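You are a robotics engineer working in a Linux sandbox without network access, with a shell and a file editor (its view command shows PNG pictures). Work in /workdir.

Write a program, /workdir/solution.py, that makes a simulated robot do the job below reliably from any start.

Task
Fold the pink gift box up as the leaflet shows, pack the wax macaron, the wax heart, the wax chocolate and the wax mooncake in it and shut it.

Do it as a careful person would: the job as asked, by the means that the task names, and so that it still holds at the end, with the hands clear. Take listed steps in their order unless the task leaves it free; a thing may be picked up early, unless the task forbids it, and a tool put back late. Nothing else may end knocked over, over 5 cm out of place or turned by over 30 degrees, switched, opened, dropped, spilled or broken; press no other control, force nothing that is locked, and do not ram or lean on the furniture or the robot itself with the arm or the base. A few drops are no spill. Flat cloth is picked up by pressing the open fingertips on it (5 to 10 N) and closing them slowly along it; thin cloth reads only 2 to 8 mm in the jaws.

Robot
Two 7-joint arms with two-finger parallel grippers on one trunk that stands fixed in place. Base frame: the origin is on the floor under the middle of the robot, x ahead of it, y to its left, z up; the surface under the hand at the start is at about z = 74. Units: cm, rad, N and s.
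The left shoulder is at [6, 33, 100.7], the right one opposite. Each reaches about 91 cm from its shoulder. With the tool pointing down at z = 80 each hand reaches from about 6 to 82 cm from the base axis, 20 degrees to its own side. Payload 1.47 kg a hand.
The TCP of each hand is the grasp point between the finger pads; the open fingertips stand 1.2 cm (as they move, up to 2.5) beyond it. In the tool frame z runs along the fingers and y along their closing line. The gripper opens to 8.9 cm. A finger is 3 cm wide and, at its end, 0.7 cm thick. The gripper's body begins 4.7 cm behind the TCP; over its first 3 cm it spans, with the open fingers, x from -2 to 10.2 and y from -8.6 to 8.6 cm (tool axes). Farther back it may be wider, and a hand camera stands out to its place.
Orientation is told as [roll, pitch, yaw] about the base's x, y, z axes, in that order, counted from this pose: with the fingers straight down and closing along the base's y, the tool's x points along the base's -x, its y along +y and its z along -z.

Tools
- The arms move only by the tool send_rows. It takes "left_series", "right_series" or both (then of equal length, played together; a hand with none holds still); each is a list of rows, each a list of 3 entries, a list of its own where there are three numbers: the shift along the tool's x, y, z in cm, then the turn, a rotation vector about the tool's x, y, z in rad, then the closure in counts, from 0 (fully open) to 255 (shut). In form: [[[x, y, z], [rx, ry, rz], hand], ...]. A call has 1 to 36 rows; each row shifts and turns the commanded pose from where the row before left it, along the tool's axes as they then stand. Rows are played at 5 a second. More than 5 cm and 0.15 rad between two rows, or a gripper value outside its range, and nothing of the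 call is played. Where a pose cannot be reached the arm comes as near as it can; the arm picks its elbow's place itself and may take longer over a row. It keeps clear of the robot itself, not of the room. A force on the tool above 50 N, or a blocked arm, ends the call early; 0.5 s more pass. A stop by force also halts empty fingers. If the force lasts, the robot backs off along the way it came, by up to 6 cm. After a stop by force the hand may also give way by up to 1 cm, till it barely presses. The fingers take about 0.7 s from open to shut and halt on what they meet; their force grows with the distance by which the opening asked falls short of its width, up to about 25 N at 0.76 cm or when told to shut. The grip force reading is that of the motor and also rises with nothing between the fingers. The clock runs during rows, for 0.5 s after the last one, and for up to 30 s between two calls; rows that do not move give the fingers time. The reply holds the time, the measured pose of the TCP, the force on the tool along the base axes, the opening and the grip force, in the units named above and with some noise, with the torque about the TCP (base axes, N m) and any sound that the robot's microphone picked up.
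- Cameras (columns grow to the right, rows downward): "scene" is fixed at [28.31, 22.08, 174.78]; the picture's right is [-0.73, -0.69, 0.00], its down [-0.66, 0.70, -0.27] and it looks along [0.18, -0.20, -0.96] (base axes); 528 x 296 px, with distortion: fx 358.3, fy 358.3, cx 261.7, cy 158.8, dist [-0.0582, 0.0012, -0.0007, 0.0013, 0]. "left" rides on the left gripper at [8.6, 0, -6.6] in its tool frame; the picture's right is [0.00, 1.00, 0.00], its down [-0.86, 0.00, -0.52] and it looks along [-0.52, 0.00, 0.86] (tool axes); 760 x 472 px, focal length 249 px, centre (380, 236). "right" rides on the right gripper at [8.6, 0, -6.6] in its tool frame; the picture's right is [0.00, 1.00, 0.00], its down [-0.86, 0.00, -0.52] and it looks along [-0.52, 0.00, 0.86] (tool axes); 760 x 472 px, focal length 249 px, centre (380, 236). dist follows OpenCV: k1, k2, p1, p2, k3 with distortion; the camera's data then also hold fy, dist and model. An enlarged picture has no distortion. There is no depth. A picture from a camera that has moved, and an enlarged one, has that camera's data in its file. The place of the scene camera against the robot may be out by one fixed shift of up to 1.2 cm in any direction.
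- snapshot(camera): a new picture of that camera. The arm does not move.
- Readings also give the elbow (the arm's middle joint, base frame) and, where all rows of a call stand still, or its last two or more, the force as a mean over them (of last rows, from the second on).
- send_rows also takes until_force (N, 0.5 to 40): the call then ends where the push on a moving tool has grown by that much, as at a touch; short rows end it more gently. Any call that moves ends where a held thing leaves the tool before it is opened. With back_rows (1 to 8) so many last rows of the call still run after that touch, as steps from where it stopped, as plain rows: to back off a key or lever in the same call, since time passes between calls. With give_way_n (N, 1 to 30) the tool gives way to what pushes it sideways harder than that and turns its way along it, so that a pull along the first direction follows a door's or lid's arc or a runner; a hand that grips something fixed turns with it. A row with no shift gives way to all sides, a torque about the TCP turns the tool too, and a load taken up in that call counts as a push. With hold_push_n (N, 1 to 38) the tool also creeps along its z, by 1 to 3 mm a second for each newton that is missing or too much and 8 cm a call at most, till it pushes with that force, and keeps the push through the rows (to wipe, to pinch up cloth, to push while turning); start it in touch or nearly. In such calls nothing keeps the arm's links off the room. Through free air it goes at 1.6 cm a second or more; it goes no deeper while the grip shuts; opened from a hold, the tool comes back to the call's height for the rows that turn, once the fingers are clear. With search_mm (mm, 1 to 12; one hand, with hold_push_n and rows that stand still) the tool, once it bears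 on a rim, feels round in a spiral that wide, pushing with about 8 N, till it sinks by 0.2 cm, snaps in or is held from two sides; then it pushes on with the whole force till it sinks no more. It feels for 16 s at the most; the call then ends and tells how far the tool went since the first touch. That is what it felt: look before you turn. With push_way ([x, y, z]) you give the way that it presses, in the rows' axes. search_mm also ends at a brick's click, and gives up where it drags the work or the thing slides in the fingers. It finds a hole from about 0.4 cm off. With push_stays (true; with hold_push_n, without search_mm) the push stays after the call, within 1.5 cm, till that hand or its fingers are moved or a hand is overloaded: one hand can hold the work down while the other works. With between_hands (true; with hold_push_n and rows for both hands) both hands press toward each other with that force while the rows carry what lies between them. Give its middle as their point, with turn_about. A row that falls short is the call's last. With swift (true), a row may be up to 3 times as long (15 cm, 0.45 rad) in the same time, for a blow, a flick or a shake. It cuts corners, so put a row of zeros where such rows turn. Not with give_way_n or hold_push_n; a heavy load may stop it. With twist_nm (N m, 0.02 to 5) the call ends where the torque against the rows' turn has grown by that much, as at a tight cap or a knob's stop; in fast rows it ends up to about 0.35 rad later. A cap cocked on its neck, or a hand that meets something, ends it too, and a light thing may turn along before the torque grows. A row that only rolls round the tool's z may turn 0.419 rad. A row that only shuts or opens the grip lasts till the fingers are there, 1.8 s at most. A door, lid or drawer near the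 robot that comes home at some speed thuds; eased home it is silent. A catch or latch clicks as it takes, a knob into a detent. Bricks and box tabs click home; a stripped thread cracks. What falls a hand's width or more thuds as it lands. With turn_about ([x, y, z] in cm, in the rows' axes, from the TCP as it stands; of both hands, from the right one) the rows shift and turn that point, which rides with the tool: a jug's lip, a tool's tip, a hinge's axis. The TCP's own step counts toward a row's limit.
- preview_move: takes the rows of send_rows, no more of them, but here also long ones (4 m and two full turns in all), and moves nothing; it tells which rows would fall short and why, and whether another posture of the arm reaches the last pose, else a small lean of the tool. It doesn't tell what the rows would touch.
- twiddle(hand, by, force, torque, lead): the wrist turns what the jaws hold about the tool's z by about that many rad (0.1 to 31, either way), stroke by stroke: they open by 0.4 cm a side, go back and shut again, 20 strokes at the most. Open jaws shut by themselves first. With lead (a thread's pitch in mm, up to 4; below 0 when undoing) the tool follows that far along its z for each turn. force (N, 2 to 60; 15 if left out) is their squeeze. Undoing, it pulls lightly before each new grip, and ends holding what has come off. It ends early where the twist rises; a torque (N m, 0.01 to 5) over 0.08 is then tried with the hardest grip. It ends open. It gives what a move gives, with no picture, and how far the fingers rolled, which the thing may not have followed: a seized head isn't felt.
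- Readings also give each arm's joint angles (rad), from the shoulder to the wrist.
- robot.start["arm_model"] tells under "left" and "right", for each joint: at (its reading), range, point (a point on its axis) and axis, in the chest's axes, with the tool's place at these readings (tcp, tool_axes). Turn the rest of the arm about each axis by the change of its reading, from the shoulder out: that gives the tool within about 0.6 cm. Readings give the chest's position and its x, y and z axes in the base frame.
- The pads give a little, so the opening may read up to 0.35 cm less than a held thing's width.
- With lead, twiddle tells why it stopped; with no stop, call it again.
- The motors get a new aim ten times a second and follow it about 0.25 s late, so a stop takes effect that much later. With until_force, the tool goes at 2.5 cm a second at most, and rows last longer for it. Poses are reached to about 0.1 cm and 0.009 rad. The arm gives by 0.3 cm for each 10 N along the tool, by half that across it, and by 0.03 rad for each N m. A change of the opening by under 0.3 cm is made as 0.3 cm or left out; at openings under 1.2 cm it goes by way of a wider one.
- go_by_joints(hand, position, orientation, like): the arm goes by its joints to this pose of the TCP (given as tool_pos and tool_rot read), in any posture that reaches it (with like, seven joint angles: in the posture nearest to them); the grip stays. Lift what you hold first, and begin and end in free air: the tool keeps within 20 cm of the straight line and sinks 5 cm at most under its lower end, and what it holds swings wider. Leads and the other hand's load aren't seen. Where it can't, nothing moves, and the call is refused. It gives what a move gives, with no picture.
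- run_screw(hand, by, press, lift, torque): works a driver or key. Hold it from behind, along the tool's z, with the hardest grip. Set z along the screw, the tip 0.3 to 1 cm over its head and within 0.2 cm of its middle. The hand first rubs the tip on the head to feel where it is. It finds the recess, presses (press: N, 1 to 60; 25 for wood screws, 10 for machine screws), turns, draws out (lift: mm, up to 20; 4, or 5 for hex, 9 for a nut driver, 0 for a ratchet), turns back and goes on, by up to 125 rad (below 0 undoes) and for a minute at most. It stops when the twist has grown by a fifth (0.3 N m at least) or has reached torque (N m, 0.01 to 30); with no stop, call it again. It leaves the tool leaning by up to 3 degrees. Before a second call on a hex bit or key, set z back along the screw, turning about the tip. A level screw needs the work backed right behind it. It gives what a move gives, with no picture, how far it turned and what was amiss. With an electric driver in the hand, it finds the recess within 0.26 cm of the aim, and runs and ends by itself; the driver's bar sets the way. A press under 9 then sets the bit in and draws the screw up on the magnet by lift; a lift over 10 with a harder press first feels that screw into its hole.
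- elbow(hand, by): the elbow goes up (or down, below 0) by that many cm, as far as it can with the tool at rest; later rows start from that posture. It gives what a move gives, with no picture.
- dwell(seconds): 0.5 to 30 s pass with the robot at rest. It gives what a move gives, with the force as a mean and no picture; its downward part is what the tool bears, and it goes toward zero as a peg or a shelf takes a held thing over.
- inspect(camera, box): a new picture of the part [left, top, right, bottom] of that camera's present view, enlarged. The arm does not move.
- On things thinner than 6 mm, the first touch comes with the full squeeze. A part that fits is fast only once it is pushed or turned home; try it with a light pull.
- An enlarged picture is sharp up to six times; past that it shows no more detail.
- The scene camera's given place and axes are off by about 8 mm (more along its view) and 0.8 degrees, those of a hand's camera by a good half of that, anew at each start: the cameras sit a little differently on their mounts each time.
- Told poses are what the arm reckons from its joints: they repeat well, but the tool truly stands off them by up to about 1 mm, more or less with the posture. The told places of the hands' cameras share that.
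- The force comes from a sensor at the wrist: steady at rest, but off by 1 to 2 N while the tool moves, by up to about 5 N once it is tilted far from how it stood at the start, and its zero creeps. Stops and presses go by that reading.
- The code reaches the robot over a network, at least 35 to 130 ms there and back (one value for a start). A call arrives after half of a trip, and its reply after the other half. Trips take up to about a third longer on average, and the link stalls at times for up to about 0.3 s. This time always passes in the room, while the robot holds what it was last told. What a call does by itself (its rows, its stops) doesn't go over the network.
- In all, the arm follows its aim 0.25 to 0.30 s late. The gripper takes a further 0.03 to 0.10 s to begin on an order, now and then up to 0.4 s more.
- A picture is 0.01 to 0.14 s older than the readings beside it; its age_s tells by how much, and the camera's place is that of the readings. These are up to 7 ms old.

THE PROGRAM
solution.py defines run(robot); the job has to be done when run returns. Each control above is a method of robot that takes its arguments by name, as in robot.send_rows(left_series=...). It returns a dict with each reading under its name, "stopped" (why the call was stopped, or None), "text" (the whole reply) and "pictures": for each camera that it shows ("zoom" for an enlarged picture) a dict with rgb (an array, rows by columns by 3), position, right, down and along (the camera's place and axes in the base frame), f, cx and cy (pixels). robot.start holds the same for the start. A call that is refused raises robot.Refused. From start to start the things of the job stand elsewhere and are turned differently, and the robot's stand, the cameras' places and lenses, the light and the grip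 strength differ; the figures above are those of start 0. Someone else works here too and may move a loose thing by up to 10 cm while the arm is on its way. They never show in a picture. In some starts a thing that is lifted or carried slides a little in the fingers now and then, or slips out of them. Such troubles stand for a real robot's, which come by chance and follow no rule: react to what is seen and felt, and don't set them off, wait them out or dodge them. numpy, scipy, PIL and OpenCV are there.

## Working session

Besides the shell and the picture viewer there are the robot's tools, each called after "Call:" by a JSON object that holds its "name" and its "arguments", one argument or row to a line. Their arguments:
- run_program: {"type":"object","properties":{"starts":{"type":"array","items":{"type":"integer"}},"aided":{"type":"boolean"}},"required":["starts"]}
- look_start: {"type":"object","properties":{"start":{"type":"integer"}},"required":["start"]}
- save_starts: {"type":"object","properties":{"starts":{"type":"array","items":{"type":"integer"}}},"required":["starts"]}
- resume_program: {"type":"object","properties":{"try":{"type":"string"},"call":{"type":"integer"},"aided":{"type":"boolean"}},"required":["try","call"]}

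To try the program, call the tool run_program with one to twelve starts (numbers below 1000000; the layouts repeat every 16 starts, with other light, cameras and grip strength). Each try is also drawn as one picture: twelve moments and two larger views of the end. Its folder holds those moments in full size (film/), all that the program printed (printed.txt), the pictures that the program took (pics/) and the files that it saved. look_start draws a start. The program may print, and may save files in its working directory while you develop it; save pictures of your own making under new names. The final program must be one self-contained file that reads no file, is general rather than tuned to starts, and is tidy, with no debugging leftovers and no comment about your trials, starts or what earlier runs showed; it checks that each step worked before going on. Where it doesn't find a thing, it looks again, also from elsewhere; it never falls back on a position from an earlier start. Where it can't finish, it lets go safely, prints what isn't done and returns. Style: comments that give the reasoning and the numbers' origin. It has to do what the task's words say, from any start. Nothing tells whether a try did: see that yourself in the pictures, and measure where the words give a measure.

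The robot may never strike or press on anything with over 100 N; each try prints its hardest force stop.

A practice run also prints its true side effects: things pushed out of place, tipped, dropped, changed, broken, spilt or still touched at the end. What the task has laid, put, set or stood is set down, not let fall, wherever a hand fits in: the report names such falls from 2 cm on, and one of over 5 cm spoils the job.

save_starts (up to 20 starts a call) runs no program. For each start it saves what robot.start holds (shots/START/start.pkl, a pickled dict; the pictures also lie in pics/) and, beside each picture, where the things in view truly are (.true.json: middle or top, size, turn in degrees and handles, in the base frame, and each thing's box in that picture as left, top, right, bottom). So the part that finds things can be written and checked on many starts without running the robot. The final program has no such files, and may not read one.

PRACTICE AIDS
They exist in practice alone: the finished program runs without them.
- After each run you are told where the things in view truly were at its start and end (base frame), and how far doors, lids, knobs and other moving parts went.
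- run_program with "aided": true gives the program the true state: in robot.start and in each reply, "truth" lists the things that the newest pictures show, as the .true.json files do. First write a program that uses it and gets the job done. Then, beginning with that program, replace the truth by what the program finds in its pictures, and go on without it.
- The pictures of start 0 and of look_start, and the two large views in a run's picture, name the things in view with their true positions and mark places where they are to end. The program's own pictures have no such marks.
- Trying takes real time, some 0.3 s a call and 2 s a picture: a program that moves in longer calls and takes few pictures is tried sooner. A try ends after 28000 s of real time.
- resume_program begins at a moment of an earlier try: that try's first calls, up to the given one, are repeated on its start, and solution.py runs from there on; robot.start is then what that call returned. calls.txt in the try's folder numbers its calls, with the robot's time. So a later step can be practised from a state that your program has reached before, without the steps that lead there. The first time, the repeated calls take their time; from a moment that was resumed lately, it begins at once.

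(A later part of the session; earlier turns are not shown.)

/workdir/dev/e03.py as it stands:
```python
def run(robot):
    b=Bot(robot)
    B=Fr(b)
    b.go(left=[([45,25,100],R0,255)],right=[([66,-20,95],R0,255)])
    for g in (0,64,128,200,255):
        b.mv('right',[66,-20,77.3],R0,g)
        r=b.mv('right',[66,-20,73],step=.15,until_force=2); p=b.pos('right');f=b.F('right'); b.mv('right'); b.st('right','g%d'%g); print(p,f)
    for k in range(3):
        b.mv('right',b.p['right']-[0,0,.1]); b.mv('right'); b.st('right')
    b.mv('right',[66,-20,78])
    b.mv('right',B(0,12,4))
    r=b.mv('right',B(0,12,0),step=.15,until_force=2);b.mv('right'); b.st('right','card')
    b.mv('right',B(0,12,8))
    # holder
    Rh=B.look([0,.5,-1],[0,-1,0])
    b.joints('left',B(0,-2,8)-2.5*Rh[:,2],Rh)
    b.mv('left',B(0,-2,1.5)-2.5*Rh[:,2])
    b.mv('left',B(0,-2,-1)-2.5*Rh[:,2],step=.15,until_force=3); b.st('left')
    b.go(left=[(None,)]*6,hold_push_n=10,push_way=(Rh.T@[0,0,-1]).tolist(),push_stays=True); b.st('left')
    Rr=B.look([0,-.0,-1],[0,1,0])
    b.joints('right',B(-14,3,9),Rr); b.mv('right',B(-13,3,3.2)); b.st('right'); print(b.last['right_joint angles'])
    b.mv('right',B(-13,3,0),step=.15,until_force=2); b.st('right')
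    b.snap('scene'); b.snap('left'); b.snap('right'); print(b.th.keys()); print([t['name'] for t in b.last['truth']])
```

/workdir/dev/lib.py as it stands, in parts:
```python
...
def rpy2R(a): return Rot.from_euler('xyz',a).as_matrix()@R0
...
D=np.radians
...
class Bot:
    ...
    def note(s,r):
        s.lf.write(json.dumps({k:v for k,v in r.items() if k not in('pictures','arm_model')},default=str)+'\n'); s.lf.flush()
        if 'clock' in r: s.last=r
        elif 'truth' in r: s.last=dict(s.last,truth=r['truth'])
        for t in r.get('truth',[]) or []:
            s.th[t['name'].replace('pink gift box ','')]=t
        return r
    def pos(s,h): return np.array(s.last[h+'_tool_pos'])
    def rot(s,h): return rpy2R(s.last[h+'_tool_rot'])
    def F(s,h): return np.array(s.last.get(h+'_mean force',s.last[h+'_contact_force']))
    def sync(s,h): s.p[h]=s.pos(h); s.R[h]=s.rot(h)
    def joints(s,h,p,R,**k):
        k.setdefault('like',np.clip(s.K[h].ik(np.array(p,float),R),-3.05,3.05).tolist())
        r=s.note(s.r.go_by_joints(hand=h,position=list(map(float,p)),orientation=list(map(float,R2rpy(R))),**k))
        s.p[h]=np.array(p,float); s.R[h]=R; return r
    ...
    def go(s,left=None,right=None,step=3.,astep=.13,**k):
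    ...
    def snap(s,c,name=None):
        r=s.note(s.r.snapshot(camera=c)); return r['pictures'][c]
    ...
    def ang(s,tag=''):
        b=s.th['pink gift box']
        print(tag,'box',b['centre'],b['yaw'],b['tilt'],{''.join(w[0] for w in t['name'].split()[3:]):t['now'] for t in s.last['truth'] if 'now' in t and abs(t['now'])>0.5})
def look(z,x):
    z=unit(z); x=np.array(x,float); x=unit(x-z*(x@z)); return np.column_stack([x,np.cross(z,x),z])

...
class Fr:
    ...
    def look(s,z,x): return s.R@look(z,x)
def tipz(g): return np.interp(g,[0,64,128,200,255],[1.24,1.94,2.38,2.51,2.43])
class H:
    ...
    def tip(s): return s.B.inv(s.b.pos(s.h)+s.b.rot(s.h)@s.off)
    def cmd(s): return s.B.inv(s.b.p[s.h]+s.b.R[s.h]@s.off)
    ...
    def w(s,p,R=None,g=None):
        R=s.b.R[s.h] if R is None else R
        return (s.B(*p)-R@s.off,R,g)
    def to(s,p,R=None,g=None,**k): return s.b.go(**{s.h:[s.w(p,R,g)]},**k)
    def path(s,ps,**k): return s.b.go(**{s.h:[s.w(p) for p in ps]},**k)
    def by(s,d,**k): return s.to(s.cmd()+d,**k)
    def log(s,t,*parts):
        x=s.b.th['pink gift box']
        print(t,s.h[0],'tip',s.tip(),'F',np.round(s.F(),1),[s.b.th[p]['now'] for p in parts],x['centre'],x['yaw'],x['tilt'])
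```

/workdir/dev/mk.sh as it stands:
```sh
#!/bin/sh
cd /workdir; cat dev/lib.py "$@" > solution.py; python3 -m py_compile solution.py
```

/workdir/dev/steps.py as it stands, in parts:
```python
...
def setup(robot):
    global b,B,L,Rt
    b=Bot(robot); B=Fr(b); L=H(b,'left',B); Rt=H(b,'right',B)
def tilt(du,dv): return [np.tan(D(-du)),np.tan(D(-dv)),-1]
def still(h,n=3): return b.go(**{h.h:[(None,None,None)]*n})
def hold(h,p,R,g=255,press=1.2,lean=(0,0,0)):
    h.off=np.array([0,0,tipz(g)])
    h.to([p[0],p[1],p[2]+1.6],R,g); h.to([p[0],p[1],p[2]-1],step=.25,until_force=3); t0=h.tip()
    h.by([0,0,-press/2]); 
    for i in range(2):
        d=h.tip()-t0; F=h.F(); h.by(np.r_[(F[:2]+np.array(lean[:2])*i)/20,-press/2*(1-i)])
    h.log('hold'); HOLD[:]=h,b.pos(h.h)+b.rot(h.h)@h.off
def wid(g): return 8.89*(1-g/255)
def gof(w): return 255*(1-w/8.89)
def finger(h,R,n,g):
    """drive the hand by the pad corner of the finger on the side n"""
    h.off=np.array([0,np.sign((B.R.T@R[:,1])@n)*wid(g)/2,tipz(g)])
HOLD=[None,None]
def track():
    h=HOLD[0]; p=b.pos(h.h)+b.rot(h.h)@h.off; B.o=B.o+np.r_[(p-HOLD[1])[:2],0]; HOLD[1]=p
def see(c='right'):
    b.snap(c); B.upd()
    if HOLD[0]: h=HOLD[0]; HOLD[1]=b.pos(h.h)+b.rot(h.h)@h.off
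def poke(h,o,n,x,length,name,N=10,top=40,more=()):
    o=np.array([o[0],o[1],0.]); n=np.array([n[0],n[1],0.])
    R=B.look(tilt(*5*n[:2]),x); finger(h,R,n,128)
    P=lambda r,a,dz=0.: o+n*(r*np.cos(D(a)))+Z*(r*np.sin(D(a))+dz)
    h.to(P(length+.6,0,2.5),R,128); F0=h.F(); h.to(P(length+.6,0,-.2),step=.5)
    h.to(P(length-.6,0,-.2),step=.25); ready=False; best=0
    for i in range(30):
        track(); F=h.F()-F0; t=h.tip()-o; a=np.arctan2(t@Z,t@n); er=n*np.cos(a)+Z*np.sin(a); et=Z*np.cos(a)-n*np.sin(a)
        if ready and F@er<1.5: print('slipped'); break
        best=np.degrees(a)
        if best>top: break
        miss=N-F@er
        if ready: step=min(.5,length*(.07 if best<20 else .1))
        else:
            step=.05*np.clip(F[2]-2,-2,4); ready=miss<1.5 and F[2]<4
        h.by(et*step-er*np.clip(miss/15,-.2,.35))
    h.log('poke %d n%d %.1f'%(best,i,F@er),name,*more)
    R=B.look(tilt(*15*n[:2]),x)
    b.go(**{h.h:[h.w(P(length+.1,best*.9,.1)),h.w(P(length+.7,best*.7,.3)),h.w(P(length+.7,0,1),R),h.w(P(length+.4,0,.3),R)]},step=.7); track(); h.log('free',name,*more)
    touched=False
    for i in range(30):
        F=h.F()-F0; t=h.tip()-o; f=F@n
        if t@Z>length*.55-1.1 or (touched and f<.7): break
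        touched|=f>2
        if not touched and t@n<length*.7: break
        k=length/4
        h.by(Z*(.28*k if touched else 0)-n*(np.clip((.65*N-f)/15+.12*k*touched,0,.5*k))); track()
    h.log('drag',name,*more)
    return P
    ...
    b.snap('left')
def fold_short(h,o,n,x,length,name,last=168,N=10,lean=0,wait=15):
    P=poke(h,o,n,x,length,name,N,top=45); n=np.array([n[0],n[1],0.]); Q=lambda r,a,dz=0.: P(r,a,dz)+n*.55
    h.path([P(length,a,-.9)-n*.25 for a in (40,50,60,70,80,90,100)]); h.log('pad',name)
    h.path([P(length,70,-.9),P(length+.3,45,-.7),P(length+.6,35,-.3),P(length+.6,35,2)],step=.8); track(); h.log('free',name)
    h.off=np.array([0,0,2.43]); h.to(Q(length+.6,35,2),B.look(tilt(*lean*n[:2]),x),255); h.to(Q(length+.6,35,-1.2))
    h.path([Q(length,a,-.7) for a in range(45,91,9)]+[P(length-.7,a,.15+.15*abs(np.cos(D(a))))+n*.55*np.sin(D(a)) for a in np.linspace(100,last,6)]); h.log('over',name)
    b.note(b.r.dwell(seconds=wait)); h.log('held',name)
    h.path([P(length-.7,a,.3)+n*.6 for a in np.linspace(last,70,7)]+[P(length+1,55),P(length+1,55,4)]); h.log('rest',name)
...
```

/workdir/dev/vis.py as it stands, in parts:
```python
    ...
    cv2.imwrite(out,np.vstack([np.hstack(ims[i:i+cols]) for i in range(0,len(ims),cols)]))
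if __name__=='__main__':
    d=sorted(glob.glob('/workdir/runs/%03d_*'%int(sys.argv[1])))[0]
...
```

Call:
{"name": "resume_program", "arguments": {
  "try": "034_start2",
  "call": 218,
  "aided": true
}}

```text
start 2: the program ran to its end; ended at 464 s after 99 calls; force stops 0; side effects: sweet box lid is still touched; picture: runs/036_start2/film.png
truly, at the start (base frame, cm): pink gift box middle [48.9, -6.1, 74.1], turned 177.0 degrees; wax macaron middle [53.3, 21.7, 75.0], turned -23.0 degrees; pink gift box inside top [48.9, -6.3, 74.3], turned 177.0 degrees; wax heart middle [69.8, 13.6, 74.9], turned -86.0 degrees; wax chocolate middle [51.3, -37.0, 74.8], turned 177.0 degrees; wax mooncake middle [69.6, -29.9, 74.9], turned -21.0 degrees; core pin middle [47.0, 30.5, 77.3], turned -90.0 degrees; pink gift box inner wall middle [49.5, 6.3, 74.1], turned to 0.0 degrees (shut 90.0, open 0.0); pink gift box right lid wing middle [39.5, -21.1, 74.1], turned to 0.0 degrees (shut 90.0, open 0.0); pink gift box wall top middle [49.4, 4.1, 74.1], turned to -0.0 degrees (shut 90.0, open 0.0); pink gift box right front ear middle [39.7, 2.4, 74.1], turned to -0.0 degrees (shut 90.0, open 0.0); pink gift box lid middle [48.1, -21.3, 74.1], turned to -0.0 degrees (shut 90.0, open 0.0); pink gift box front wall middle [49.3, 1.8, 74.1], turned to -0.0 degrees (shut 90.0, open 0.0); core pin middle [47.0, 34.5, 77.3], turned -90.0 degrees; pink gift box lid flap middle [47.7, -28.2, 74.1], turned to 0.0 degrees (shut 90.0, open 0.0); pink gift box right back ear middle [38.9, -13.4, 74.1], turned to 0.0 degrees (shut 90.0, open 0.0)
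truly, at the end (base frame, cm): pink gift box middle [52.9, -4.0, 74.2], turned -178.0 degrees; wax macaron middle [53.3, 21.7, 75.0], turned -23.0 degrees; pink gift box inside top [52.9, -4.1, 74.3], turned -178.0 degrees; wax heart middle [69.8, 13.6, 74.9], turned -86.0 degrees; wax chocolate middle [51.3, -37.0, 74.8], turned 177.0 degrees; wax mooncake middle [69.6, -29.9, 74.9], turned -21.0 degrees; pink gift box lid middle [53.4, -19.2, 74.1], turned to 0.1 degrees (shut 90.0, open 0.0); pink gift box back wall middle [53.2, -11.8, 74.1], turned to -0.1 degrees (shut 90.0, open 0.0); pink gift box lid flap middle [53.5, -24.4, 75.7], turned to 95.4 degrees (shut 90.0, open 0.0); pink gift box left lid wing middle [60.5, -19.2, 75.6], turned to 94.2 degrees (shut 90.0, open 0.0); pink gift box right back ear middle [47.6, -10.1, 76.1], turned to 78.9 degrees (shut 90.0, open 0.0); pink gift box right lid wing middle [44.8, -19.7, 74.1], turned to 0.2 degrees (shut 90.0, open 0.0); pink gift box left back ear middle [58.6, -9.7, 76.1], turned to 80.4 degrees (shut 90.0, open 0.0); pink gift box right side middle [45.2, -4.2, 76.1], turned to 88.8 degrees (shut 90.0, open 0.0); pink gift box left side middle [60.6, -3.7, 76.1], turned to 88.7 degrees (shut 90.0, open 0.0); pink gift box inner wall middle [52.8, 1.3, 76.2], turned to 91.8 degrees (shut 90.0, open 0.0)
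truly, parts that move: pink gift box inner wall turns from 90 (shut) to 0 (open) degrees: 0 at the start, 0 to 91.8 on the way, 91.8 at the end; pink gift box right lid wing turns from 90 (shut) to 0 (open) degrees: 0 at the start, 0 to 14.1 on the way, 0.2 at the end; pink gift box wall top turns from 90 (shut) to 0 (open) degrees: -0 at the start, -0 to 87.4 on the way, 87.4 at the end; pink gift box right front ear turns from 90 (shut) to 0 (open) degrees: -0 at the start, -0 to -0 on the way, -0 at the end; pink gift box lid turns from 90 (shut) to 0 (open) degrees: -0 at the start, -0 to 0.1 on the way, 0.1 at the end; pink gift box front wall turns from 90 (shut) to 0 (open) degrees: -0 at the start, -0 to 89.2 on the way, 89.2 at the end; pink gift box lid flap turns from 90 (shut) to 0 (open) degrees: 0 at the start, 0 to 159.1 on the way, 95.4 at the end; pink gift box right back ear turns from 90 (shut) to 0 (open) degrees: 0 at the start, 0 to 79 on the way, 78.9 at the end
hold l tip [-0.11 14.19  1.01] F [-0.   0.4 14.9] [] [52.8, -4.4, 74.1] -180.0 0
poke 51 n13 9.6 r tip [-9.03 16.61  2.26] F [-9.7  1.9  4.7] [47.7] [52.7, -4.4, 74.2] 179.0 0
free r tip [-10.88  16.41   0.34] F [0.4 0.2 0. ] [20.0] [52.7, -4.4, 74.2] 179.0 0
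drag r tip [-9.67 16.49  0.79] F [-4.9 -0.   1.1] [28.1] [52.7, -4.4, 74.2] 179.0 0
pad r tip [-6.83 16.46  2.46] F [-3.2 -0.1  3.1] [97.4] [52.7, -4.4, 74.2] 179.0 0
free r tip [-10.38  16.48   4.18] F [ 0.4 -0.2  0. ] [47.6] [52.7, -4.4, 74.2] 179.0 0
over r tip [-5.4  16.46  1.38] F [-3.  -0.2  1.9] [153.5] [52.7, -4.4, 74.2] 179.0 0
held r tip [-5.29 16.44  1.26] F [-2.3 -0.   1.8] [157.3] [52.7, -4.4, 74.2] 179.0 0
rest r tip [-9.68 16.53  7.46] F [ 0.4  0.2 -0.1] [94.3] [52.7, -4.4, 74.2] 179.0 0
slipped
poke 18 n10 0.3 r tip [ 8.81 16.72  1.43] F [0.2 0.1 0.2] [0.1] [53.1, -4.2, 74.2] -178.0 0
free r tip [10.54 16.44  0.31] F [0.1 0.  0.2] [0.1] [53.0, -4.2, 74.2] -178.0 0
drag r tip [ 9.43 16.44  0.39] F [0.9 0.  1.4] [0.0] [53.0, -4.2, 74.2] -178.0 0
pad r tip [ 6.29 16.46  2.23] F [-0.   0.2  0.1] [0.1] [53.0, -4.2, 74.2] -178.0 0
free r tip [10.21 16.47  4.2 ] F [-0.1  0.2 -0.5] [0.1] [53.0, -4.2, 74.2] -178.0 0
over r tip [ 4.94 16.48  1.18] F [0.4 0.8 0.6] [0.1] [53.0, -4.2, 74.2] -178.0 0
held r tip [ 4.97 16.46  1.17] F [0.2 1.3 0.6] [0.1] [53.0, -4.2, 74.2] -178.0 0
rest r tip [ 9.45 16.43  7.43] F [ 0.4  0.2 -0.2] [0.1] [53.0, -4.2, 74.2] -178.0 0
poke 45 n12 10.3 r tip [-0.16 22.73  2.09] F [ 2.9 10.8  4. ] [43.0] [52.9, -3.9, 74.2] -178.0 0
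free r tip [-0.1  24.07  0.36] F [0.5 0.1 0. ] [17.1] [52.9, -3.9, 74.2] -178.0 0
drag r tip [-0.17 23.3   0.7 ] F [0.3 7.3 1.4] [22.4] [52.9, -3.9, 74.2] -178.0 0
pad r tip [-0.19 20.04  2.43] F [0.  4.1 1. ] [105.1] [52.9, -3.9, 74.2] -178.0 0
free r tip [-0.14 23.67  4.26] F [ 0.2  0.4 -0.1] [51.6] [52.9, -3.9, 74.2] -178.0 0
over r tip [-0.22 18.45  1.21] F [0.2 3.  2.4] [157.7] [52.9, -4.0, 74.2] -178.0 0
held r tip [-0.19 18.39  1.16] F [-0.9  1.8  2.5] [159.1] [52.9, -4.0, 74.2] -178.0 0
rest r tip [-0.08 22.97  7.48] F [ 0.4  0.2 -0.2] [95.4] [52.9, -4.0, 74.2] -178.0 0
 box [52.9, -4.0, 74.2] -178.0 0 {'lf': 95.4, 'llw': 94.2, 'rbe': 78.9, 'lbe': 80.4, 'rs': 88.8, 'ls': 88.7, 'iw': 91.8}
```

```bash
cd /workdir; cat > dev/lg.py <<'E'
import sys,json,glob
exec(open('/workdir/dev/lib.py').read())
def load(n): return [json.loads(l) for l in open(glob.glob('/workdir/runs/%03d_*/log.jsonl'%n)[0])]
if __name__=='__main__':
    Lg=load(int(sys.argv[1])); h=sys.argv[2]; a,e=int(sys.argv[3]),int(sys.argv[4]); parts=sys.argv[5:]
    for i,r in list(enumerate(Lg))[a:e]:
        if 'clock' not in r: continue
        T={t['name'].replace('pink gift box ',''):t for t in r.get('truth',[])}
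        R=rpy2R(r[h+'_tool_rot']); o='left' if h=='right' else 'right'
        print(i,np.array(r[h+'_tool_pos']),'F',np.array(r[h+'_contact_force']),'w',r[h+'_width'],'o',np.array(r[o+'_tool_pos'])[:2],np.array(r[o+'_contact_force']),[T[p]['now'] for p in parts if p in T],T.get('pink gift box',{}).get('centre'),T.get('pink gift box',{}).get('yaw'),np.array(r[h+'_joint angles']) if 'J' in parts else '')
E
python3 dev/lg.py 36 right 10 62 'left lid wing' 'right lid wing'; python3 dev/lg.py 36 right 3 100 J | awk 'NR%8==1' | sed 's/F .*None//; s/F .*\] -*1[78][0-9].0//'
```

```text
10 [ 57.61 -26.28  92.06] F [-0.1  0.   0.1] w 0.0 o [ 52.68 -17.33] [-2.4  1.9 15.5] [0.0, 0.1] [52.8, -4.4, 74.1] -180.0 
11 [ 57.62 -26.29  92.06] F [-0.2 -0.2  0.1] w 0.0 o [ 52.67 -17.32] [ 0.  -0.4 14.9] [0.0, 0.1] [52.8, -4.4, 74.1] -180.0 
12 [ 64.66 -23.24  85.48] F [-0.3 -0.1  0. ] w 0.0 o [ 52.67 -17.32] [-0.2 -0.4 14.7] [0.1, 0.1] [52.8, -4.4, 74.1] -180.0 
14 [ 61.84 -20.81  79.14] F [0.  0.  0.1] w 4.48 o [ 52.67 -17.32] [ 0.  -0.4 14.5] [0.1, 0.1] [52.8, -4.4, 74.1] -180.0 
15 [ 61.88 -20.81  76.56] F [-0.7 -0.2  3.1] w 4.48 o [ 52.67 -17.32] [ 0.1 -0.4 14.6] [0.1, 0.1] [52.8, -4.4, 74.1] -180.0 
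16 [ 60.92 -20.85  76.56] F [ 5.5  0.4 -0.1] w 4.56 o [ 52.64 -17.32] [-0.7  0.1 15.1] [0.3, 0.1] [52.8, -4.4, 74.2] 180.0 
17 [ 60.74 -20.92  76.56] F [ 8.1 -0.4  0. ] w 4.6 o [ 52.53 -17.33] [-2.2  1.1 16. ] [0.5, 0.1] [52.7, -4.4, 74.2] 180.0 
18 [ 60.68 -20.94  76.53] F [ 9.  -1.1  0.4] w 4.64 o [ 52.49 -17.33] [-2.9  1.5 16.2] [0.2, 0.1] [52.7, -4.4, 74.2] 180.0 
19 [ 60.67 -20.94  76.51] F [ 8.5 -1.   2.2] w 4.64 o [ 52.49 -17.33] [-2.8  1.2 16.2] [0.0, 0.1] [52.7, -4.4, 74.2] 179.0 
20 [ 60.58 -21.    76.65] F [ 9.8 -0.9 -0.1] w 4.64 o [ 52.41 -17.32] [-4.   1.7 16.4] [2.4, 0.1] [52.7, -4.4, 74.2] 179.0 
21 [ 60.55 -21.    76.81] F [ 9.7 -0.7 -0.3] w 4.64 o [ 52.41 -17.32] [-4.2  1.9 16.6] [5.4, 0.1] [52.7, -4.4, 74.2] 179.0 
22 [ 60.5  -21.03  76.97] F [ 9.8 -0.8 -0.9] w 4.64 o [ 52.39 -17.33] [-4.7  2.1 17. ] [8.3, 0.1] [52.7, -4.4, 74.2] 179.0 
23 [ 60.45 -21.02  77.14] F [10.2 -1.7 -1.3] w 4.64 o [ 52.39 -17.33] [-4.8  2.1 16.9] [11.8, 0.1] [52.7, -4.4, 74.2] 179.0 
24 [ 60.33 -21.02  77.4 ] F [10.5 -1.6 -1.3] w 4.64 o [ 52.36 -17.34] [-5.2  2.3 17. ] [16.5, 0.1] [52.7, -4.4, 74.2] 179.0 
25 [ 60.23 -21.02  77.66] F [10.5 -1.6 -0.2] w 4.64 o [ 52.36 -17.34] [-5.1  2.3 17. ] [22.2, 0.1] [52.7, -4.4, 74.2] 179.0 
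26 [ 60.09 -21.03  77.99] F [10.  -1.6  0.8] w 4.64 o [ 52.36 -17.36] [-5.2  2.2 17. ] [28.4, 0.1] [52.7, -4.4, 74.2] 179.0 
27 [ 59.88 -21.03  78.24] F [ 9.8 -1.7  1.7] w 4.64 o [ 52.36 -17.36] [-5.1  2.1 17. ] [34.8, 0.1] [52.7, -4.4, 74.2] 179.0 
28 [ 59.68 -21.04  78.53] F [ 9.  -1.8  2.3] w 4.64 o [ 52.36 -17.36] [-5.   2.1 16.9] [41.5, 0.1] [52.7, -4.4, 74.2] 179.0 
29 [ 59.43 -21.04  78.77] F [ 9.7 -1.9  4.7] w 4.64 o [ 52.36 -17.36] [-5.   2.  16.9] [47.7, 0.1] [52.7, -4.4, 74.2] 179.0 
30 [ 61.82 -20.86  77.21] F [-0.4 -0.2  0. ] w 4.48 o [ 52.36 -17.36] [-5.   2.2 16.9] [20.0, 0.1] [52.7, -4.4, 74.2] 179.0 
31 [ 61.41 -20.89  77.25] F [-0.3 -0.1  0.1] w 4.48 o [ 52.37 -17.36] [-4.9  1.9 16.8] [20.0, 0.1] [52.7, -4.4, 74.2] 179.0 
32 [ 61.06 -20.92  77.2 ] F [-0.4  0.   0.1] w 4.48 o [ 52.37 -17.36] [-4.8  1.9 16.8] [20.0, 0.1] [52.7, -4.4, 74.2] 179.0 
33 [ 60.78 -20.95  77.25] F [2.4 0.3 1.1] w 4.52 o [ 52.37 -17.36] [-4.9  2.  16.7] [20.6, 0.1] [52.7, -4.4, 74.2] 179.0 
34 [ 60.59 -20.93  77.64] F [4.9 0.  1.1] w 4.56 o [ 52.37 -17.36] [-5.   2.2 17. ] [28.1, 0.1] [52.7, -4.4, 74.2] 179.0 
35 [ 57.75 -20.91  79.31] F [3.2 0.1 3.1] w 4.52 o [ 52.37 -17.36] [-4.7  1.8 16.5] [97.4, 0.1] [52.7, -4.4, 74.2] 179.0 
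36 [ 61.33 -20.92  81.04] F [-0.4  0.2  0. ] w 4.48 o [ 52.37 -17.36] [-4.5  1.7 16.4] [47.6, 0.1] [52.7, -4.4, 74.2] 179.0 
37 [ 63.37 -20.96  80.66] F [-0.2  0.1  0.1] w 0.0 o [ 52.38 -17.36] [-4.6  1.8 16.5] [47.6, 0.1] [52.7, -4.4, 74.2] 179.0 
38 [ 63.49 -20.9   77.48] F [-0.2  0.2  0.4] w 0.0 o [ 52.38 -17.36] [-4.9  2.1 17.2] [47.6, 0.1] [52.7, -4.4, 74.2] 179.0 
39 [ 57.86 -20.9   77.81] F [3.  0.2 1.9] w 0.0 o [ 52.38 -17.36] [-4.6  1.6 16.6] [153.5, 0.1] [52.7, -4.4, 74.2] 179.0 
40 [ 57.76 -20.88  77.69] F [2.  0.1 1.7] w 0.0 o [ 52.39 -17.37] [-4.4  1.6 16.5] [157.3, 0.1] [52.7, -4.4, 74.2] 179.0 
41 [ 62.15 -20.96  83.89] F [-0.4 -0.2 -0.1] w 0.0 o [ 52.4  -17.37] [-4.4  1.4 16.6] [94.3, 0.1] [52.7, -4.4, 74.2] 179.0 
42 [ 61.55 -26.41  85.48] F [-0.2 -0.1 -0.2] w 0.0 o [ 52.4  -17.37] [-4.2  1.8 16.4] [94.3, 0.1] [52.7, -4.4, 74.2] 179.0 
43 [ 40.55 -23.47  85.42] F [-0.3 -0.2  0.1] w 0.0 o [ 52.4  -17.37] [-4.   1.6 16.1] [94.3, 0.1] [52.7, -4.4, 74.2] 179.0 
45 [ 43.5  -20.67  79.11] F [ 0.1 -0.1  0.1] w 4.41 o [ 52.4  -17.37] [-4.3  1.3 16.4] [94.3, 0.1] [52.7, -4.4, 74.2] 179.0 
46 [ 43.54 -20.66  76.59] F [-1.6 -1.3  6.6] w 4.48 o [ 52.4  -17.37] [-4.   1.1 16. ] [94.3, 0.1] [52.7, -4.4, 74.2] 179.0 
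47 [ 44.39 -20.63  76.55] F [-8.2  1.1  8.4] w 4.6 o [ 52.47 -17.36] [-2.3  0.3 15.4] [94.3, 0.0] [52.8, -4.4, 74.2] 179.0 
48 [ 44.5  -20.64  76.54] F [-7.7 -0.1  4.9] w 4.56 o [ 52.61 -17.33] [-0.9 -0.1 14.8] [94.3, 0.1] [52.8, -4.4, 74.2] 179.0 
49 [ 44.59 -20.65  76.56] F [-6.8  0.2  2.4] w 4.56 o [ 52.69 -17.32] [ 0.5 -0.6 14.1] [94.3, 0.1] [52.9, -4.4, 74.2] 179.0 
50 [ 44.7  -20.67  76.56] F [-8.5 -0.1  3.2] w 4.56 o [ 52.75 -17.28] [ 1.7 -1.  13.9] [94.3, 0.1] [52.9, -4.4, 74.2] 180.0 
51 [ 44.81 -20.69  76.55] F [-8.3  0.3  1.5] w 4.56 o [ 52.85 -17.26] [ 2.7 -0.9 13.7] [94.3, 0.1] [53.0, -4.4, 74.2] 180.0 
52 [ 44.89 -20.7   76.69] F [-7.2  0.2 -0.5] w 4.56 o [ 52.92 -17.24] [ 2.8 -0.3 13.4] [94.3, 2.4] [53.0, -4.3, 74.2] -180.0 
53 [ 45.   -20.73  76.84] F [-8.4  0.1 -0.8] w 4.56 o [ 52.98 -17.23] [ 3.7 -0.6 13.2] [94.3, 5.5] [53.0, -4.3, 74.2] -180.0 
54 [ 45.09 -20.78  77.02] F [-8.1  0.3 -1.3] w 4.56 o [ 53.03 -17.21] [ 4.3 -0.9 12.8] [94.3, 8.7] [53.0, -4.3, 74.2] -179.0 
55 [ 45.23 -20.83  77.15] F [-8.7 -1.1 -1.5] w 4.56 o [ 53.1 -17.2] [ 5.5 -0.8 12.3] [94.3, 11.2] [53.0, -4.3, 74.2] -179.0 
56 [ 45.45 -20.8   77.35] F [-8.5 -0.8 -2.1] w 4.56 o [ 53.14 -17.16] [ 5.9 -0.2 11.9] [94.3, 14.1] [53.1, -4.2, 74.2] -179.0 
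57 [ 46.29 -20.77  78.  ] F [-0.2 -0.1  0.2] w 4.41 o [ 53.1  -17.15] [ 4.9  0.5 12.9] [94.2, 0.1] [53.1, -4.2, 74.2] -178.0 
58 [ 44.05 -20.45  77.19] F [-0.1  0.   0.2] w 4.41 o [ 53.07 -17.15] [ 3.9  0.9 13.7] [94.2, 0.1] [53.0, -4.2, 74.2] -178.0 
59 [ 44.45 -20.4   77.2 ] F [-0.3 -0.1  0.1] w 4.41 o [ 53.07 -17.15] [ 4.3  0.7 13.1] [94.2, 0.1] [53.0, -4.2, 74.2] -178.0 
60 [ 44.83 -20.45  77.2 ] F [-0.2 -0.1 -0.2] w 4.41 o [ 53.07 -17.15] [ 4.2  0.7 13.5] [94.2, 0.1] [53.0, -4.2, 74.2] -178.0 
61 [ 45.17 -20.48  77.27] F [-0.9  0.   1.4] w 4.45 o [ 53.07 -17.15] [ 4.3  0.6 13.2] [94.2, 0.0] [53.0, -4.2, 74.2] -178.0 
3 [ 49.1  -18.59  93.88]  [ 1.56 -0.16 -0.94  2.34  2.14 -0.42 -0.19]
11 [ 57.62 -26.29  92.06]  [ 0.14  0.21 -0.01  1.92  0.01  1.01  1.7 ]
20 [ 60.58 -21.    76.65]  [0.21 0.61 0.   1.79 0.02 0.81 1.77]
28 [ 59.68 -21.04  78.53]  [0.21 0.55 0.   1.83 0.02 0.83 1.77]
36 [ 61.33 -20.92  81.04]  [0.19 0.7  0.   1.48 0.05 1.22 1.74]
45 [ 43.5  -20.67  79.11]  [ 0.25  0.06  0.07  2.6  -0.08  0.4   1.98]
53 [ 45.   -20.73  76.84]  [ 0.24  0.17  0.06  2.54 -0.1   0.36  1.98]
61 [ 45.17 -20.48  77.27]  [ 0.33  0.14 -0.07  2.65 -0.52  0.11  2.36]
69 [ 44.08 -25.97  85.45]  [ 0.26 -0.1  -0.08  2.51 -0.01  0.73  1.78]
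78 [ 53.81 -25.56  76.63]  [ 0.18  0.38 -0.04  2.2   0.17  0.56 -0.03]
86 [ 53.73 -24.61  78.63]  [ 0.2   0.34 -0.04  2.19  0.15  0.61  0.01]
94 [ 53.82 -29.07  80.5 ]  [-0.11  0.32  0.06  2.16  0.55  0.77 -0.5 ]
```

```bash
cd /workdir; grep -l "push_stays" dev/*.py runs/*/solution.py | head -20; grep -h "push_stays" dev/e0*.py | head -5; grep -h "hold" runs/00[5-9]*/printed.txt | head -12
```

```text
dev/e03.py
runs/006_start2/solution.py
    b.go(left=[(None,)]*6,hold_push_n=10,push_way=(Rh.T@[0,0,-1]).tolist(),push_stays=True); b.st('left')
```

```bash
cd /workdir; python3 - <<'E'
s=open('dev/steps.py').read()
a=s.index('def hold('); e=s.index('def wid(')
s=s[:a]+'''def hold(h,p,R,g=255,N=20,**k):
    h.off=np.array([0,0,tipz(g)])
    h.to([p[0],p[1],p[2]+1.6],R,g); F0=h.F(); h.to([p[0],p[1],p[2]-1],step=.25,until_force=3)
    for i in range(6):
        F=h.F()-F0
        if abs(F[2]-N)<1.5 and np.hypot(*F[:2])<2: break
        h.by(np.r_[F[:2]/20,np.clip((F[2]-N)/20,-.5,.5)])
    h.log('hold'); HOLD[:]=h,b.pos(h.h)+b.rot(h.h)@h.off,F0,N
def both(h,ps,side=np.zeros(3),**k):
    """move h; the holder is trimmed to its push and to a side force"""
    o,_,F0,N=HOLD; F=o.F()-F0; d=np.r_[(F-side)[:2]/25,np.clip((F[2]-N)/25,-.3,.3)]
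    b.go(**{h.h:ps,o.h:[o.w(o.cmd()+d)]},**k); track()
'''+s[e:]
a=s.index('def poke('); e=s.index('    touched=False')
s=s[:a]+'''def poke(h,o,n,x,length,name,N=10,top=40,more=()):
    o=np.array([o[0],o[1],0.]); n=np.array([n[0],n[1],0.])
    R=B.look(tilt(*5*n[:2]),x); finger(h,R,n,128)
    P=lambda r,a,dz=0.: o+n*(r*np.cos(D(a)))+Z*(r*np.sin(D(a))+dz)
    h.to(P(length+.6,0,2.5),R,128); F0=h.F(); h.to(P(length+.6,0,-.15),step=.5)
    h.to(P(length-.5,0,-.15),step=.25); ready=False; best=0
    for i in range(30):
        F=h.F()-F0; t=h.tip()-o; a=np.arctan2(t@Z,t@n); er=n*np.cos(a)+Z*np.sin(a); et=Z*np.cos(a)-n*np.sin(a)
        if ready and F@er<1.5: print('slipped'); break
        best=np.degrees(a)
        if best>top: break
        miss=N*(1 if best<25 else .85)-F@er
        if ready: step=min(.5,length*(.07 if best<20 else .1))*(miss<2)
        else:
            step=.05*np.clip(F[2]-2,-2,4); ready=miss<1.2 and F[2]<4
        both(h,[h.w(h.cmd()+et*step-er*np.clip(miss/13,-.2,.4))],-n*max(0,min(N,F@n+3)-4))
    h.log('poke %d n%d %.1f %s'%(best,i,F@er,HOLD[0].F()),name,*more)
    R=B.look(tilt(*12*n[:2]),x)
    both(h,[h.w(P(length+.1,best*.9,.1)),h.w(P(length+.7,best*.7,.3)),h.w(P(length+.7,0,1),R),h.w(P(length+.4,0,.2),R)],step=.7); h.log('free',name,*more)
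'''+s[e:]
s=s.replace("HOLD=[None,None]","HOLD=[None,None,np.zeros(3),20]")
a=s.index('def fold_short(')
s=s[:a]+'''def fold_short(h,o,n,x,length,name,last=168,N=12,lean=(0,0),wait=15,shift=0):
    P0=poke(h,o,n,x,length,name,N,top=45); n=np.array([n[0],n[1],0.]); P=P0
    h.path([P(length,a,-.9)-n*.2 for a in (40,50,60,70,80,90)]); h.log('pad',name)
    h.path([P(length,70,-.9),P(length+.3,45,-.7),P(length+.6,35,-.3),P(length+.6,35,2)],step=.8); track(); h.log('free',name)
    P=lambda r,a,dz=0.:P0(r,a,dz)+[0,shift,0]; Q=lambda r,a,dz=0.: P(r,a,dz)+n*.55
    h.off=np.array([0,0,2.43]); h.to(Q(length+.6,35,2),B.look(tilt(*lean),x),255); h.to(Q(length+.6,35,-1.0))
    h.path([Q(length,a,-.7) for a in range(45,91,9)]+[P(length-.7,a,.15+.15*abs(np.cos(D(a))))+n*.55*np.sin(D(a)) for a in np.linspace(100,last,6)]); h.log('over',name)
    b.note(b.r.dwell(seconds=wait)); h.log('held',name)
    h.path([P(length-.7,a,.3)+n*.6 for a in np.linspace(last,70,7)]+[P(length+1,55),P(length+1,55,4)]); h.log('rest',name)
def wings(last=168):
    Rh=B.look(tilt(0,-28),[0,-1,0]); Rr=B.look(tilt(0,0),[0,1,0])
    Rt.by([-6,0,4]); b.joints('right',B(-5,22,18),Rr); L.to([0,8,12],B.look(tilt(0,0),[-1,0,0])); L.to([0,13.5,8],Rh,255)
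    hold(L,[0,14.8,1.1],Rh)
    for s in(-1,1):
        Rt.to([s*12,19,9],Rr); see()
        fold_short(Rt,[s*7.25,15.6],[s,0],[0,1,0],3.12,('left' if s<0 else 'right')+' lid wing',last=last,lean=(0,8),shift=1.2)
        Rt.to([s*9,22,9])
def flap(last=168):
    Rt.to([0,27,9],B.look(tilt(0,0),[-1,0,0])); see()
    fold_short(Rt,[0,20.65],[0,1],[-1,0,0],3.15,'lid flap',last=last,N=13,lean=(0,22))
    b.snap('right'); b.ang()
LID=('back wall','lid','lid flap','left lid wing','right lid wing','left back ear','right back ear')
def back_up():
    Rh=B.look(tilt(0,-30),[-1,0,0])
    L.by([0,0,1]); L.to([0,12,9]); L.to([0,-6,10],Rh); hold(L,[0,-5.6,4.6],Rh,N=15)
    h=Rt; h.off=np.array([0,0,2.43]); see()
    def G(a,up=0):
        c,s=np.cos(D(a)),np.sin(D(a)); r,t=14.75-.2,1.0+up
        return h.w([0,5.9+r*c-t*s,.15+r*s+t*c],B.look(tilt(0,-a-8),[-1,0,0]))
    b.go(right=[G(0,4)[:2]+(gof(2.5),),G(0)]); b.go(right=[(None,None,255)]*2); h.log('grip %.2f'%b.last['right_width'],*LID)
    for a in(15,30,45): b.go(right=[G(x) for x in(a-10,a-5,a)]); h.log(a,*LID)
    b.go(right=[G(x) for x in(38,31,24)]); h.log(24,*LID); b.go(right=[(None,None,gof(2.5))]*2+[G(24,4)]); h.log('free',*LID)
'''
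open('dev/steps.py','w').write(s)
E
cat > dev/e11.py <<'E'
def run(robot):
    setup(robot); see('left'); L.by([0,0,6]); wings(165); flap(182); back_up()
E
dev/mk.sh dev/steps.py dev/e11.py
```

```text
(no output)
```

Call:
{"name": "resume_program", "arguments": {
  "try": "034_start2",
  "call": 218,
  "aided": true
}}

```text
start 2: the program ran to its end; ended at 490 s after 123 calls; force stops 0; side effects: sweet box front is still touched; sweet box roll is still touched; picture: runs/037_start2/film.png
truly, at the start (base frame, cm): pink gift box middle [48.9, -6.1, 74.1], turned 177.0 degrees; wax macaron middle [53.3, 21.7, 75.0], turned -23.0 degrees; pink gift box inside top [48.9, -6.3, 74.3], turned 177.0 degrees; wax heart middle [69.8, 13.6, 74.9], turned -86.0 degrees; wax chocolate middle [51.3, -37.0, 74.8], turned 177.0 degrees; wax mooncake middle [69.6, -29.9, 74.9], turned -21.0 degrees; core pin middle [47.0, 30.5, 77.3], turned -90.0 degrees; pink gift box inner wall middle [49.5, 6.3, 74.1], turned to 0.0 degrees (shut 90.0, open 0.0); pink gift box right lid wing middle [39.5, -21.1, 74.1], turned to 0.0 degrees (shut 90.0, open 0.0); pink gift box wall top middle [49.4, 4.1, 74.1], turned to -0.0 degrees (shut 90.0, open 0.0); pink gift box right front ear middle [39.7, 2.4, 74.1], turned to -0.0 degrees (shut 90.0, open 0.0); pink gift box lid middle [48.1, -21.3, 74.1], turned to -0.0 degrees (shut 90.0, open 0.0); pink gift box front wall middle [49.3, 1.8, 74.1], turned to -0.0 degrees (shut 90.0, open 0.0); core pin middle [47.0, 34.5, 77.3], turned -90.0 degrees; pink gift box lid flap middle [47.7, -28.2, 74.1], turned to 0.0 degrees (shut 90.0, open 0.0); pink gift box right back ear middle [38.9, -13.4, 74.1],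 turned to 0.0 degrees (shut 90.0, open 0.0)
truly, at the end (base frame, cm): pink gift box middle [52.4, -4.2, 74.1], turned 180.0 degrees; wax macaron middle [53.3, 21.7, 75.0], turned -23.0 degrees; pink gift box inside top [52.4, -4.4, 74.3], turned 180.0 degrees; wax heart middle [69.8, 13.6, 74.9], turned -86.0 degrees; wax chocolate middle [51.3, -37.0, 74.8], turned 177.0 degrees; wax mooncake middle [69.6, -29.9, 74.9], turned -21.0 degrees; pink gift box wall top middle [52.4, 1.4, 78.1], turned to 87.0 degrees (shut 90.0, open 0.0); pink gift box front wall middle [52.4, 1.7, 76.1], turned to 89.3 degrees (shut 90.0, open 0.0); pink gift box inner wall middle [52.4, 1.0, 76.2], turned to 92.0 degrees (shut 90.0, open 0.0); pink gift box left front ear middle [57.7, 1.3, 76.1], turned to 89.5 degrees (shut 90.0, open 0.0); pink gift box lid flap middle [52.3, -24.3, 77.8], turned to 94.4 degrees (shut 90.0, open 0.0); pink gift box left side middle [60.1, -4.3, 76.1], turned to 88.8 degrees (shut 90.0, open 0.0); pink gift box right side middle [44.7, -4.2, 76.1], turned to 88.8 degrees (shut 90.0, open 0.0); pink gift box lid middle [52.3, -19.4, 75.4], turned to 6.2 degrees (shut 90.0, open 0.0); pink gift box left lid wing middle [59.3, -19.4, 76.8], turned to 100.4 degrees (shut 90.0, open 0.0); pink gift box right lid wing middle [45.4, -19.3, 76.8], turned to 100.8 degrees (shut 90.0, open 0.0)
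truly, parts that move: pink gift box inner wall turns from 90 (shut) to 0 (open) degrees: 0 at the start, 0 to 92 on the way, 92 at the end; pink gift box right lid wing turns from 90 (shut) to 0 (open) degrees: 0 at the start, 0 to 167.8 on the way, 100.8 at the end; pink gift box wall top turns from 90 (shut) to 0 (open) degrees: -0 at the start, -0 to 87.4 on the way, 87 at the end; pink gift box right front ear turns from 90 (shut) to 0 (open) degrees: -0 at the start, -0 to 90.2 on the way, 89.5 at the end; pink gift box lid turns from 90 (shut) to 0 (open) degrees: -0 at the start, -0 to 25.1 on the way, 6.2 at the end; pink gift box front wall turns from 90 (shut) to 0 (open) degrees: -0 at the start, -0 to 90.2 on the way, 89.3 at the end; pink gift box lid flap turns from 90 (shut) to 0 (open) degrees: 0 at the start, 0 to 172 on the way, 94.4 at the end; pink gift box right back ear turns from 90 (shut) to 0 (open) degrees: 0 at the start, 0 to 79 on the way, 78.9 at the end

held r tip [-5.07 16.72  1.03] F [-0.4 -1.2  2.4] [167.2] [52.7, -4.4, 74.2] 180.0 0
rest r tip [-9.7  16.73  7.43] F [0.1 0.  0.1] [100.5] [52.7, -4.4, 74.2] 180.0 0
poke 52 n13 8.4 [-7.79 -0.77 19.6 ] r tip [ 8.99 15.66  2.28] F [9.3 1.  3.7] [48.0] [52.7, -4.3, 74.2] -180.0 0
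free r tip [10.67 15.57  0.22] F [-0.   0.4 -0.1] [19.9] [52.7, -4.3, 74.2] -180.0 0
drag r tip [ 9.51 15.57  0.76] F [ 7.6 -0.   2.1] [31.5] [52.7, -4.3, 74.2] -180.0 0
pad r tip [ 7.25 15.58  2.18] F [4.5 0.7 1.2] [87.5] [52.7, -4.3, 74.2] -180.0 0
free r tip [10.24 15.53  4.11] F [ 0.1  0.2 -0.1] [42.3] [52.7, -4.3, 74.2] -180.0 0
over r tip [ 4.92 16.77  1.02] F [1.5 0.4 2.5] [167.4] [52.7, -4.3, 74.2] -180.0 0
held r tip [ 4.94 16.78  1.  ] F [0.2 0.5 2.6] [167.8] [52.7, -4.4, 74.2] -180.0 0
rest r tip [ 9.55 16.83  7.41] F [ 0.3  0.1 -0.1] [100.8] [52.7, -4.4, 74.2] -180.0 0
poke 46 n11 10.7 [-0.2 -9.4 19.9] r tip [-0.18 22.66  2.08] F [ 1.3 10.9  4.2] [42.7] [52.7, -4.3, 74.2] -180.0 0
free r tip [-0.08 24.19  0.22] F [0.2 0.  0.2] [16.9] [52.7, -4.4, 74.2] -180.0 0
drag r tip [-0.13 23.14  0.72] F [2.7 9.5 2.3] [26.4] [52.7, -4.4, 74.2] -180.0 0
pad r tip [-0.15 20.74  2.37] F [1.1 5.4 1.1] [87.9] [52.7, -4.4, 74.2] -180.0 0
free r tip [-0.08 23.66  4.12] F [ 0.1  0.2 -0.3] [42.5] [52.7, -4.4, 74.2] -180.0 0
over r tip [-0.26 18.32  0.65] F [1.7 4.2 6.8] [172.0] [52.7, -4.4, 74.2] -180.0 0
held r tip [-0.26 18.3   0.65] F [1.6 4.1 6.8] [172.0] [52.7, -4.4, 74.2] -180.0 0
rest r tip [-0.06 22.98  7.43] F [0.4 0.3 0. ] [103.5] [52.7, -4.4, 74.2] -180.0 0
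 box [52.7, -4.4, 74.2] -180.0 0 {'lf': 103.5, 'rlw': 100.8, 'llw': 100.4, 'rbe': 78.9, 'lbe': 80.4, 'rs': 88.8, 'ls': 88.7, 'iw': 91.8}
hold l tip [ 0.04 -5.56  4.36] F [ 1.1 -0.2 14.4] [] [52.3, -4.3, 74.2] 180.0 0
grip 0.30 r tip [-0.07 20.43  1.18] F [0.1 1.4 0.2] [-0.0, -0.0, 97.7, 100.4, 100.8, 80.4, 78.9] [52.3, -4.2, 74.2] 180.0 0
15 r tip [-0.06 19.76  4.87] F [0.5 2.8 0.1] [-0.0, 6.6, 97.5, 100.4, 100.8, 80.4, 78.9] [52.3, -4.3, 74.3] 180.0 2
30 r tip [-0.07 18.13  8.3 ] F [-0.2  3.6  0.9] [-0.0, 14.7, 95.8, 100.4, 100.8, 80.4, 78.9] [52.4, -4.2, 74.4] 180.0 2
45 r tip [-0.03 15.48 11.19] F [-0.7  3.   1.1] [-0.0, 25.1, 92.8, 100.4, 100.8, 80.4, 78.9] [52.4, -4.2, 74.4] 180.0 2
24 r tip [-0.14 18.71  6.99] F [-0.9  1.3  0. ] [-0.0, 13.9, 94.4, 100.4, 100.8, 80.4, 78.9] [52.4, -4.2, 74.2] 180.0 1
free r tip [-0.1  17.07 10.64] F [ 0.1  0.5 -0.2] [-0.0, 6.2, 94.4, 100.4, 100.8, 80.4, 78.9] [52.4, -4.2, 74.1] 180.0 0
```

```bash
cd /workdir; grep -n "snapshot" runs/037_start2/calls.txt | tail -4; python3 - <<'E'
s=open('dev/steps.py').read()
s=s.replace("step=min(.5,length*(.07 if best<20 else .1))*(miss<2)","step=min(.5+.5*(length>10 and best>4),length*(.07 if best<20 else .1))*(miss<2)")
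s=s.replace("k=length/4\n","k=min(length/4,2.2)\n").replace("if t@Z>length*.55-1.1 or","if t@Z>min(length*.55-1.1,6) or")
s=s.replace("    for i in range(30):\n        F=h.F()-F0; t=h.tip()-o; a=np.arctan2","    for i in range(45):\n        F=h.F()-F0; t=h.tip()-o; a=np.arctan2")
a=s.index('def back_up(')
s=s[:a]+'''def back_up():
    Rh=B.look(tilt(0,-35),[-1,0,0])
    L.by([0,0,1]); L.to([0,12,9]); L.to([0,-6,10],Rh); hold(L,[0,-5.6,4.6],Rh,N=15)
    h=Rt; x=[-1,0,0]; h.to([0,24,12],B.look(tilt(0,0),x)); see()
    P=poke(h,[0,5.9],[0,1],x,14.9,'back wall',N=5,top=42,more=LID[1:3])
    for aa in ((32,38,44,50),(56,62,68,74),(80,86,92),(96,100),(104,),(108,)):
        h.path([P(14.6,a,-1.2)-[0,.2,0] for a in aa]); b.snap('right'); h.log(aa[-1],*LID)
    b.note(b.r.dwell(seconds=15)); h.log('held',*LID)
    h.path([P(14.8,a,-1.2) for a in (100,90,80,70,60,50)]+[P(16,45,-1.2),P(16,45,4)]); b.snap('right'); h.log('rest',*LID)
'''
open('dev/steps.py','w').write(s)
E
cat > dev/e11.py <<'E'
def run(robot):
    setup(robot); see('right'); back_up()
E
dev/mk.sh dev/steps.py dev/e11.py
```

```text
263:263 367.8 s snapshot
296:296 420.8 s snapshot
324:324 467.3 s snapshot
334:334 480.1 s snapshot
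```

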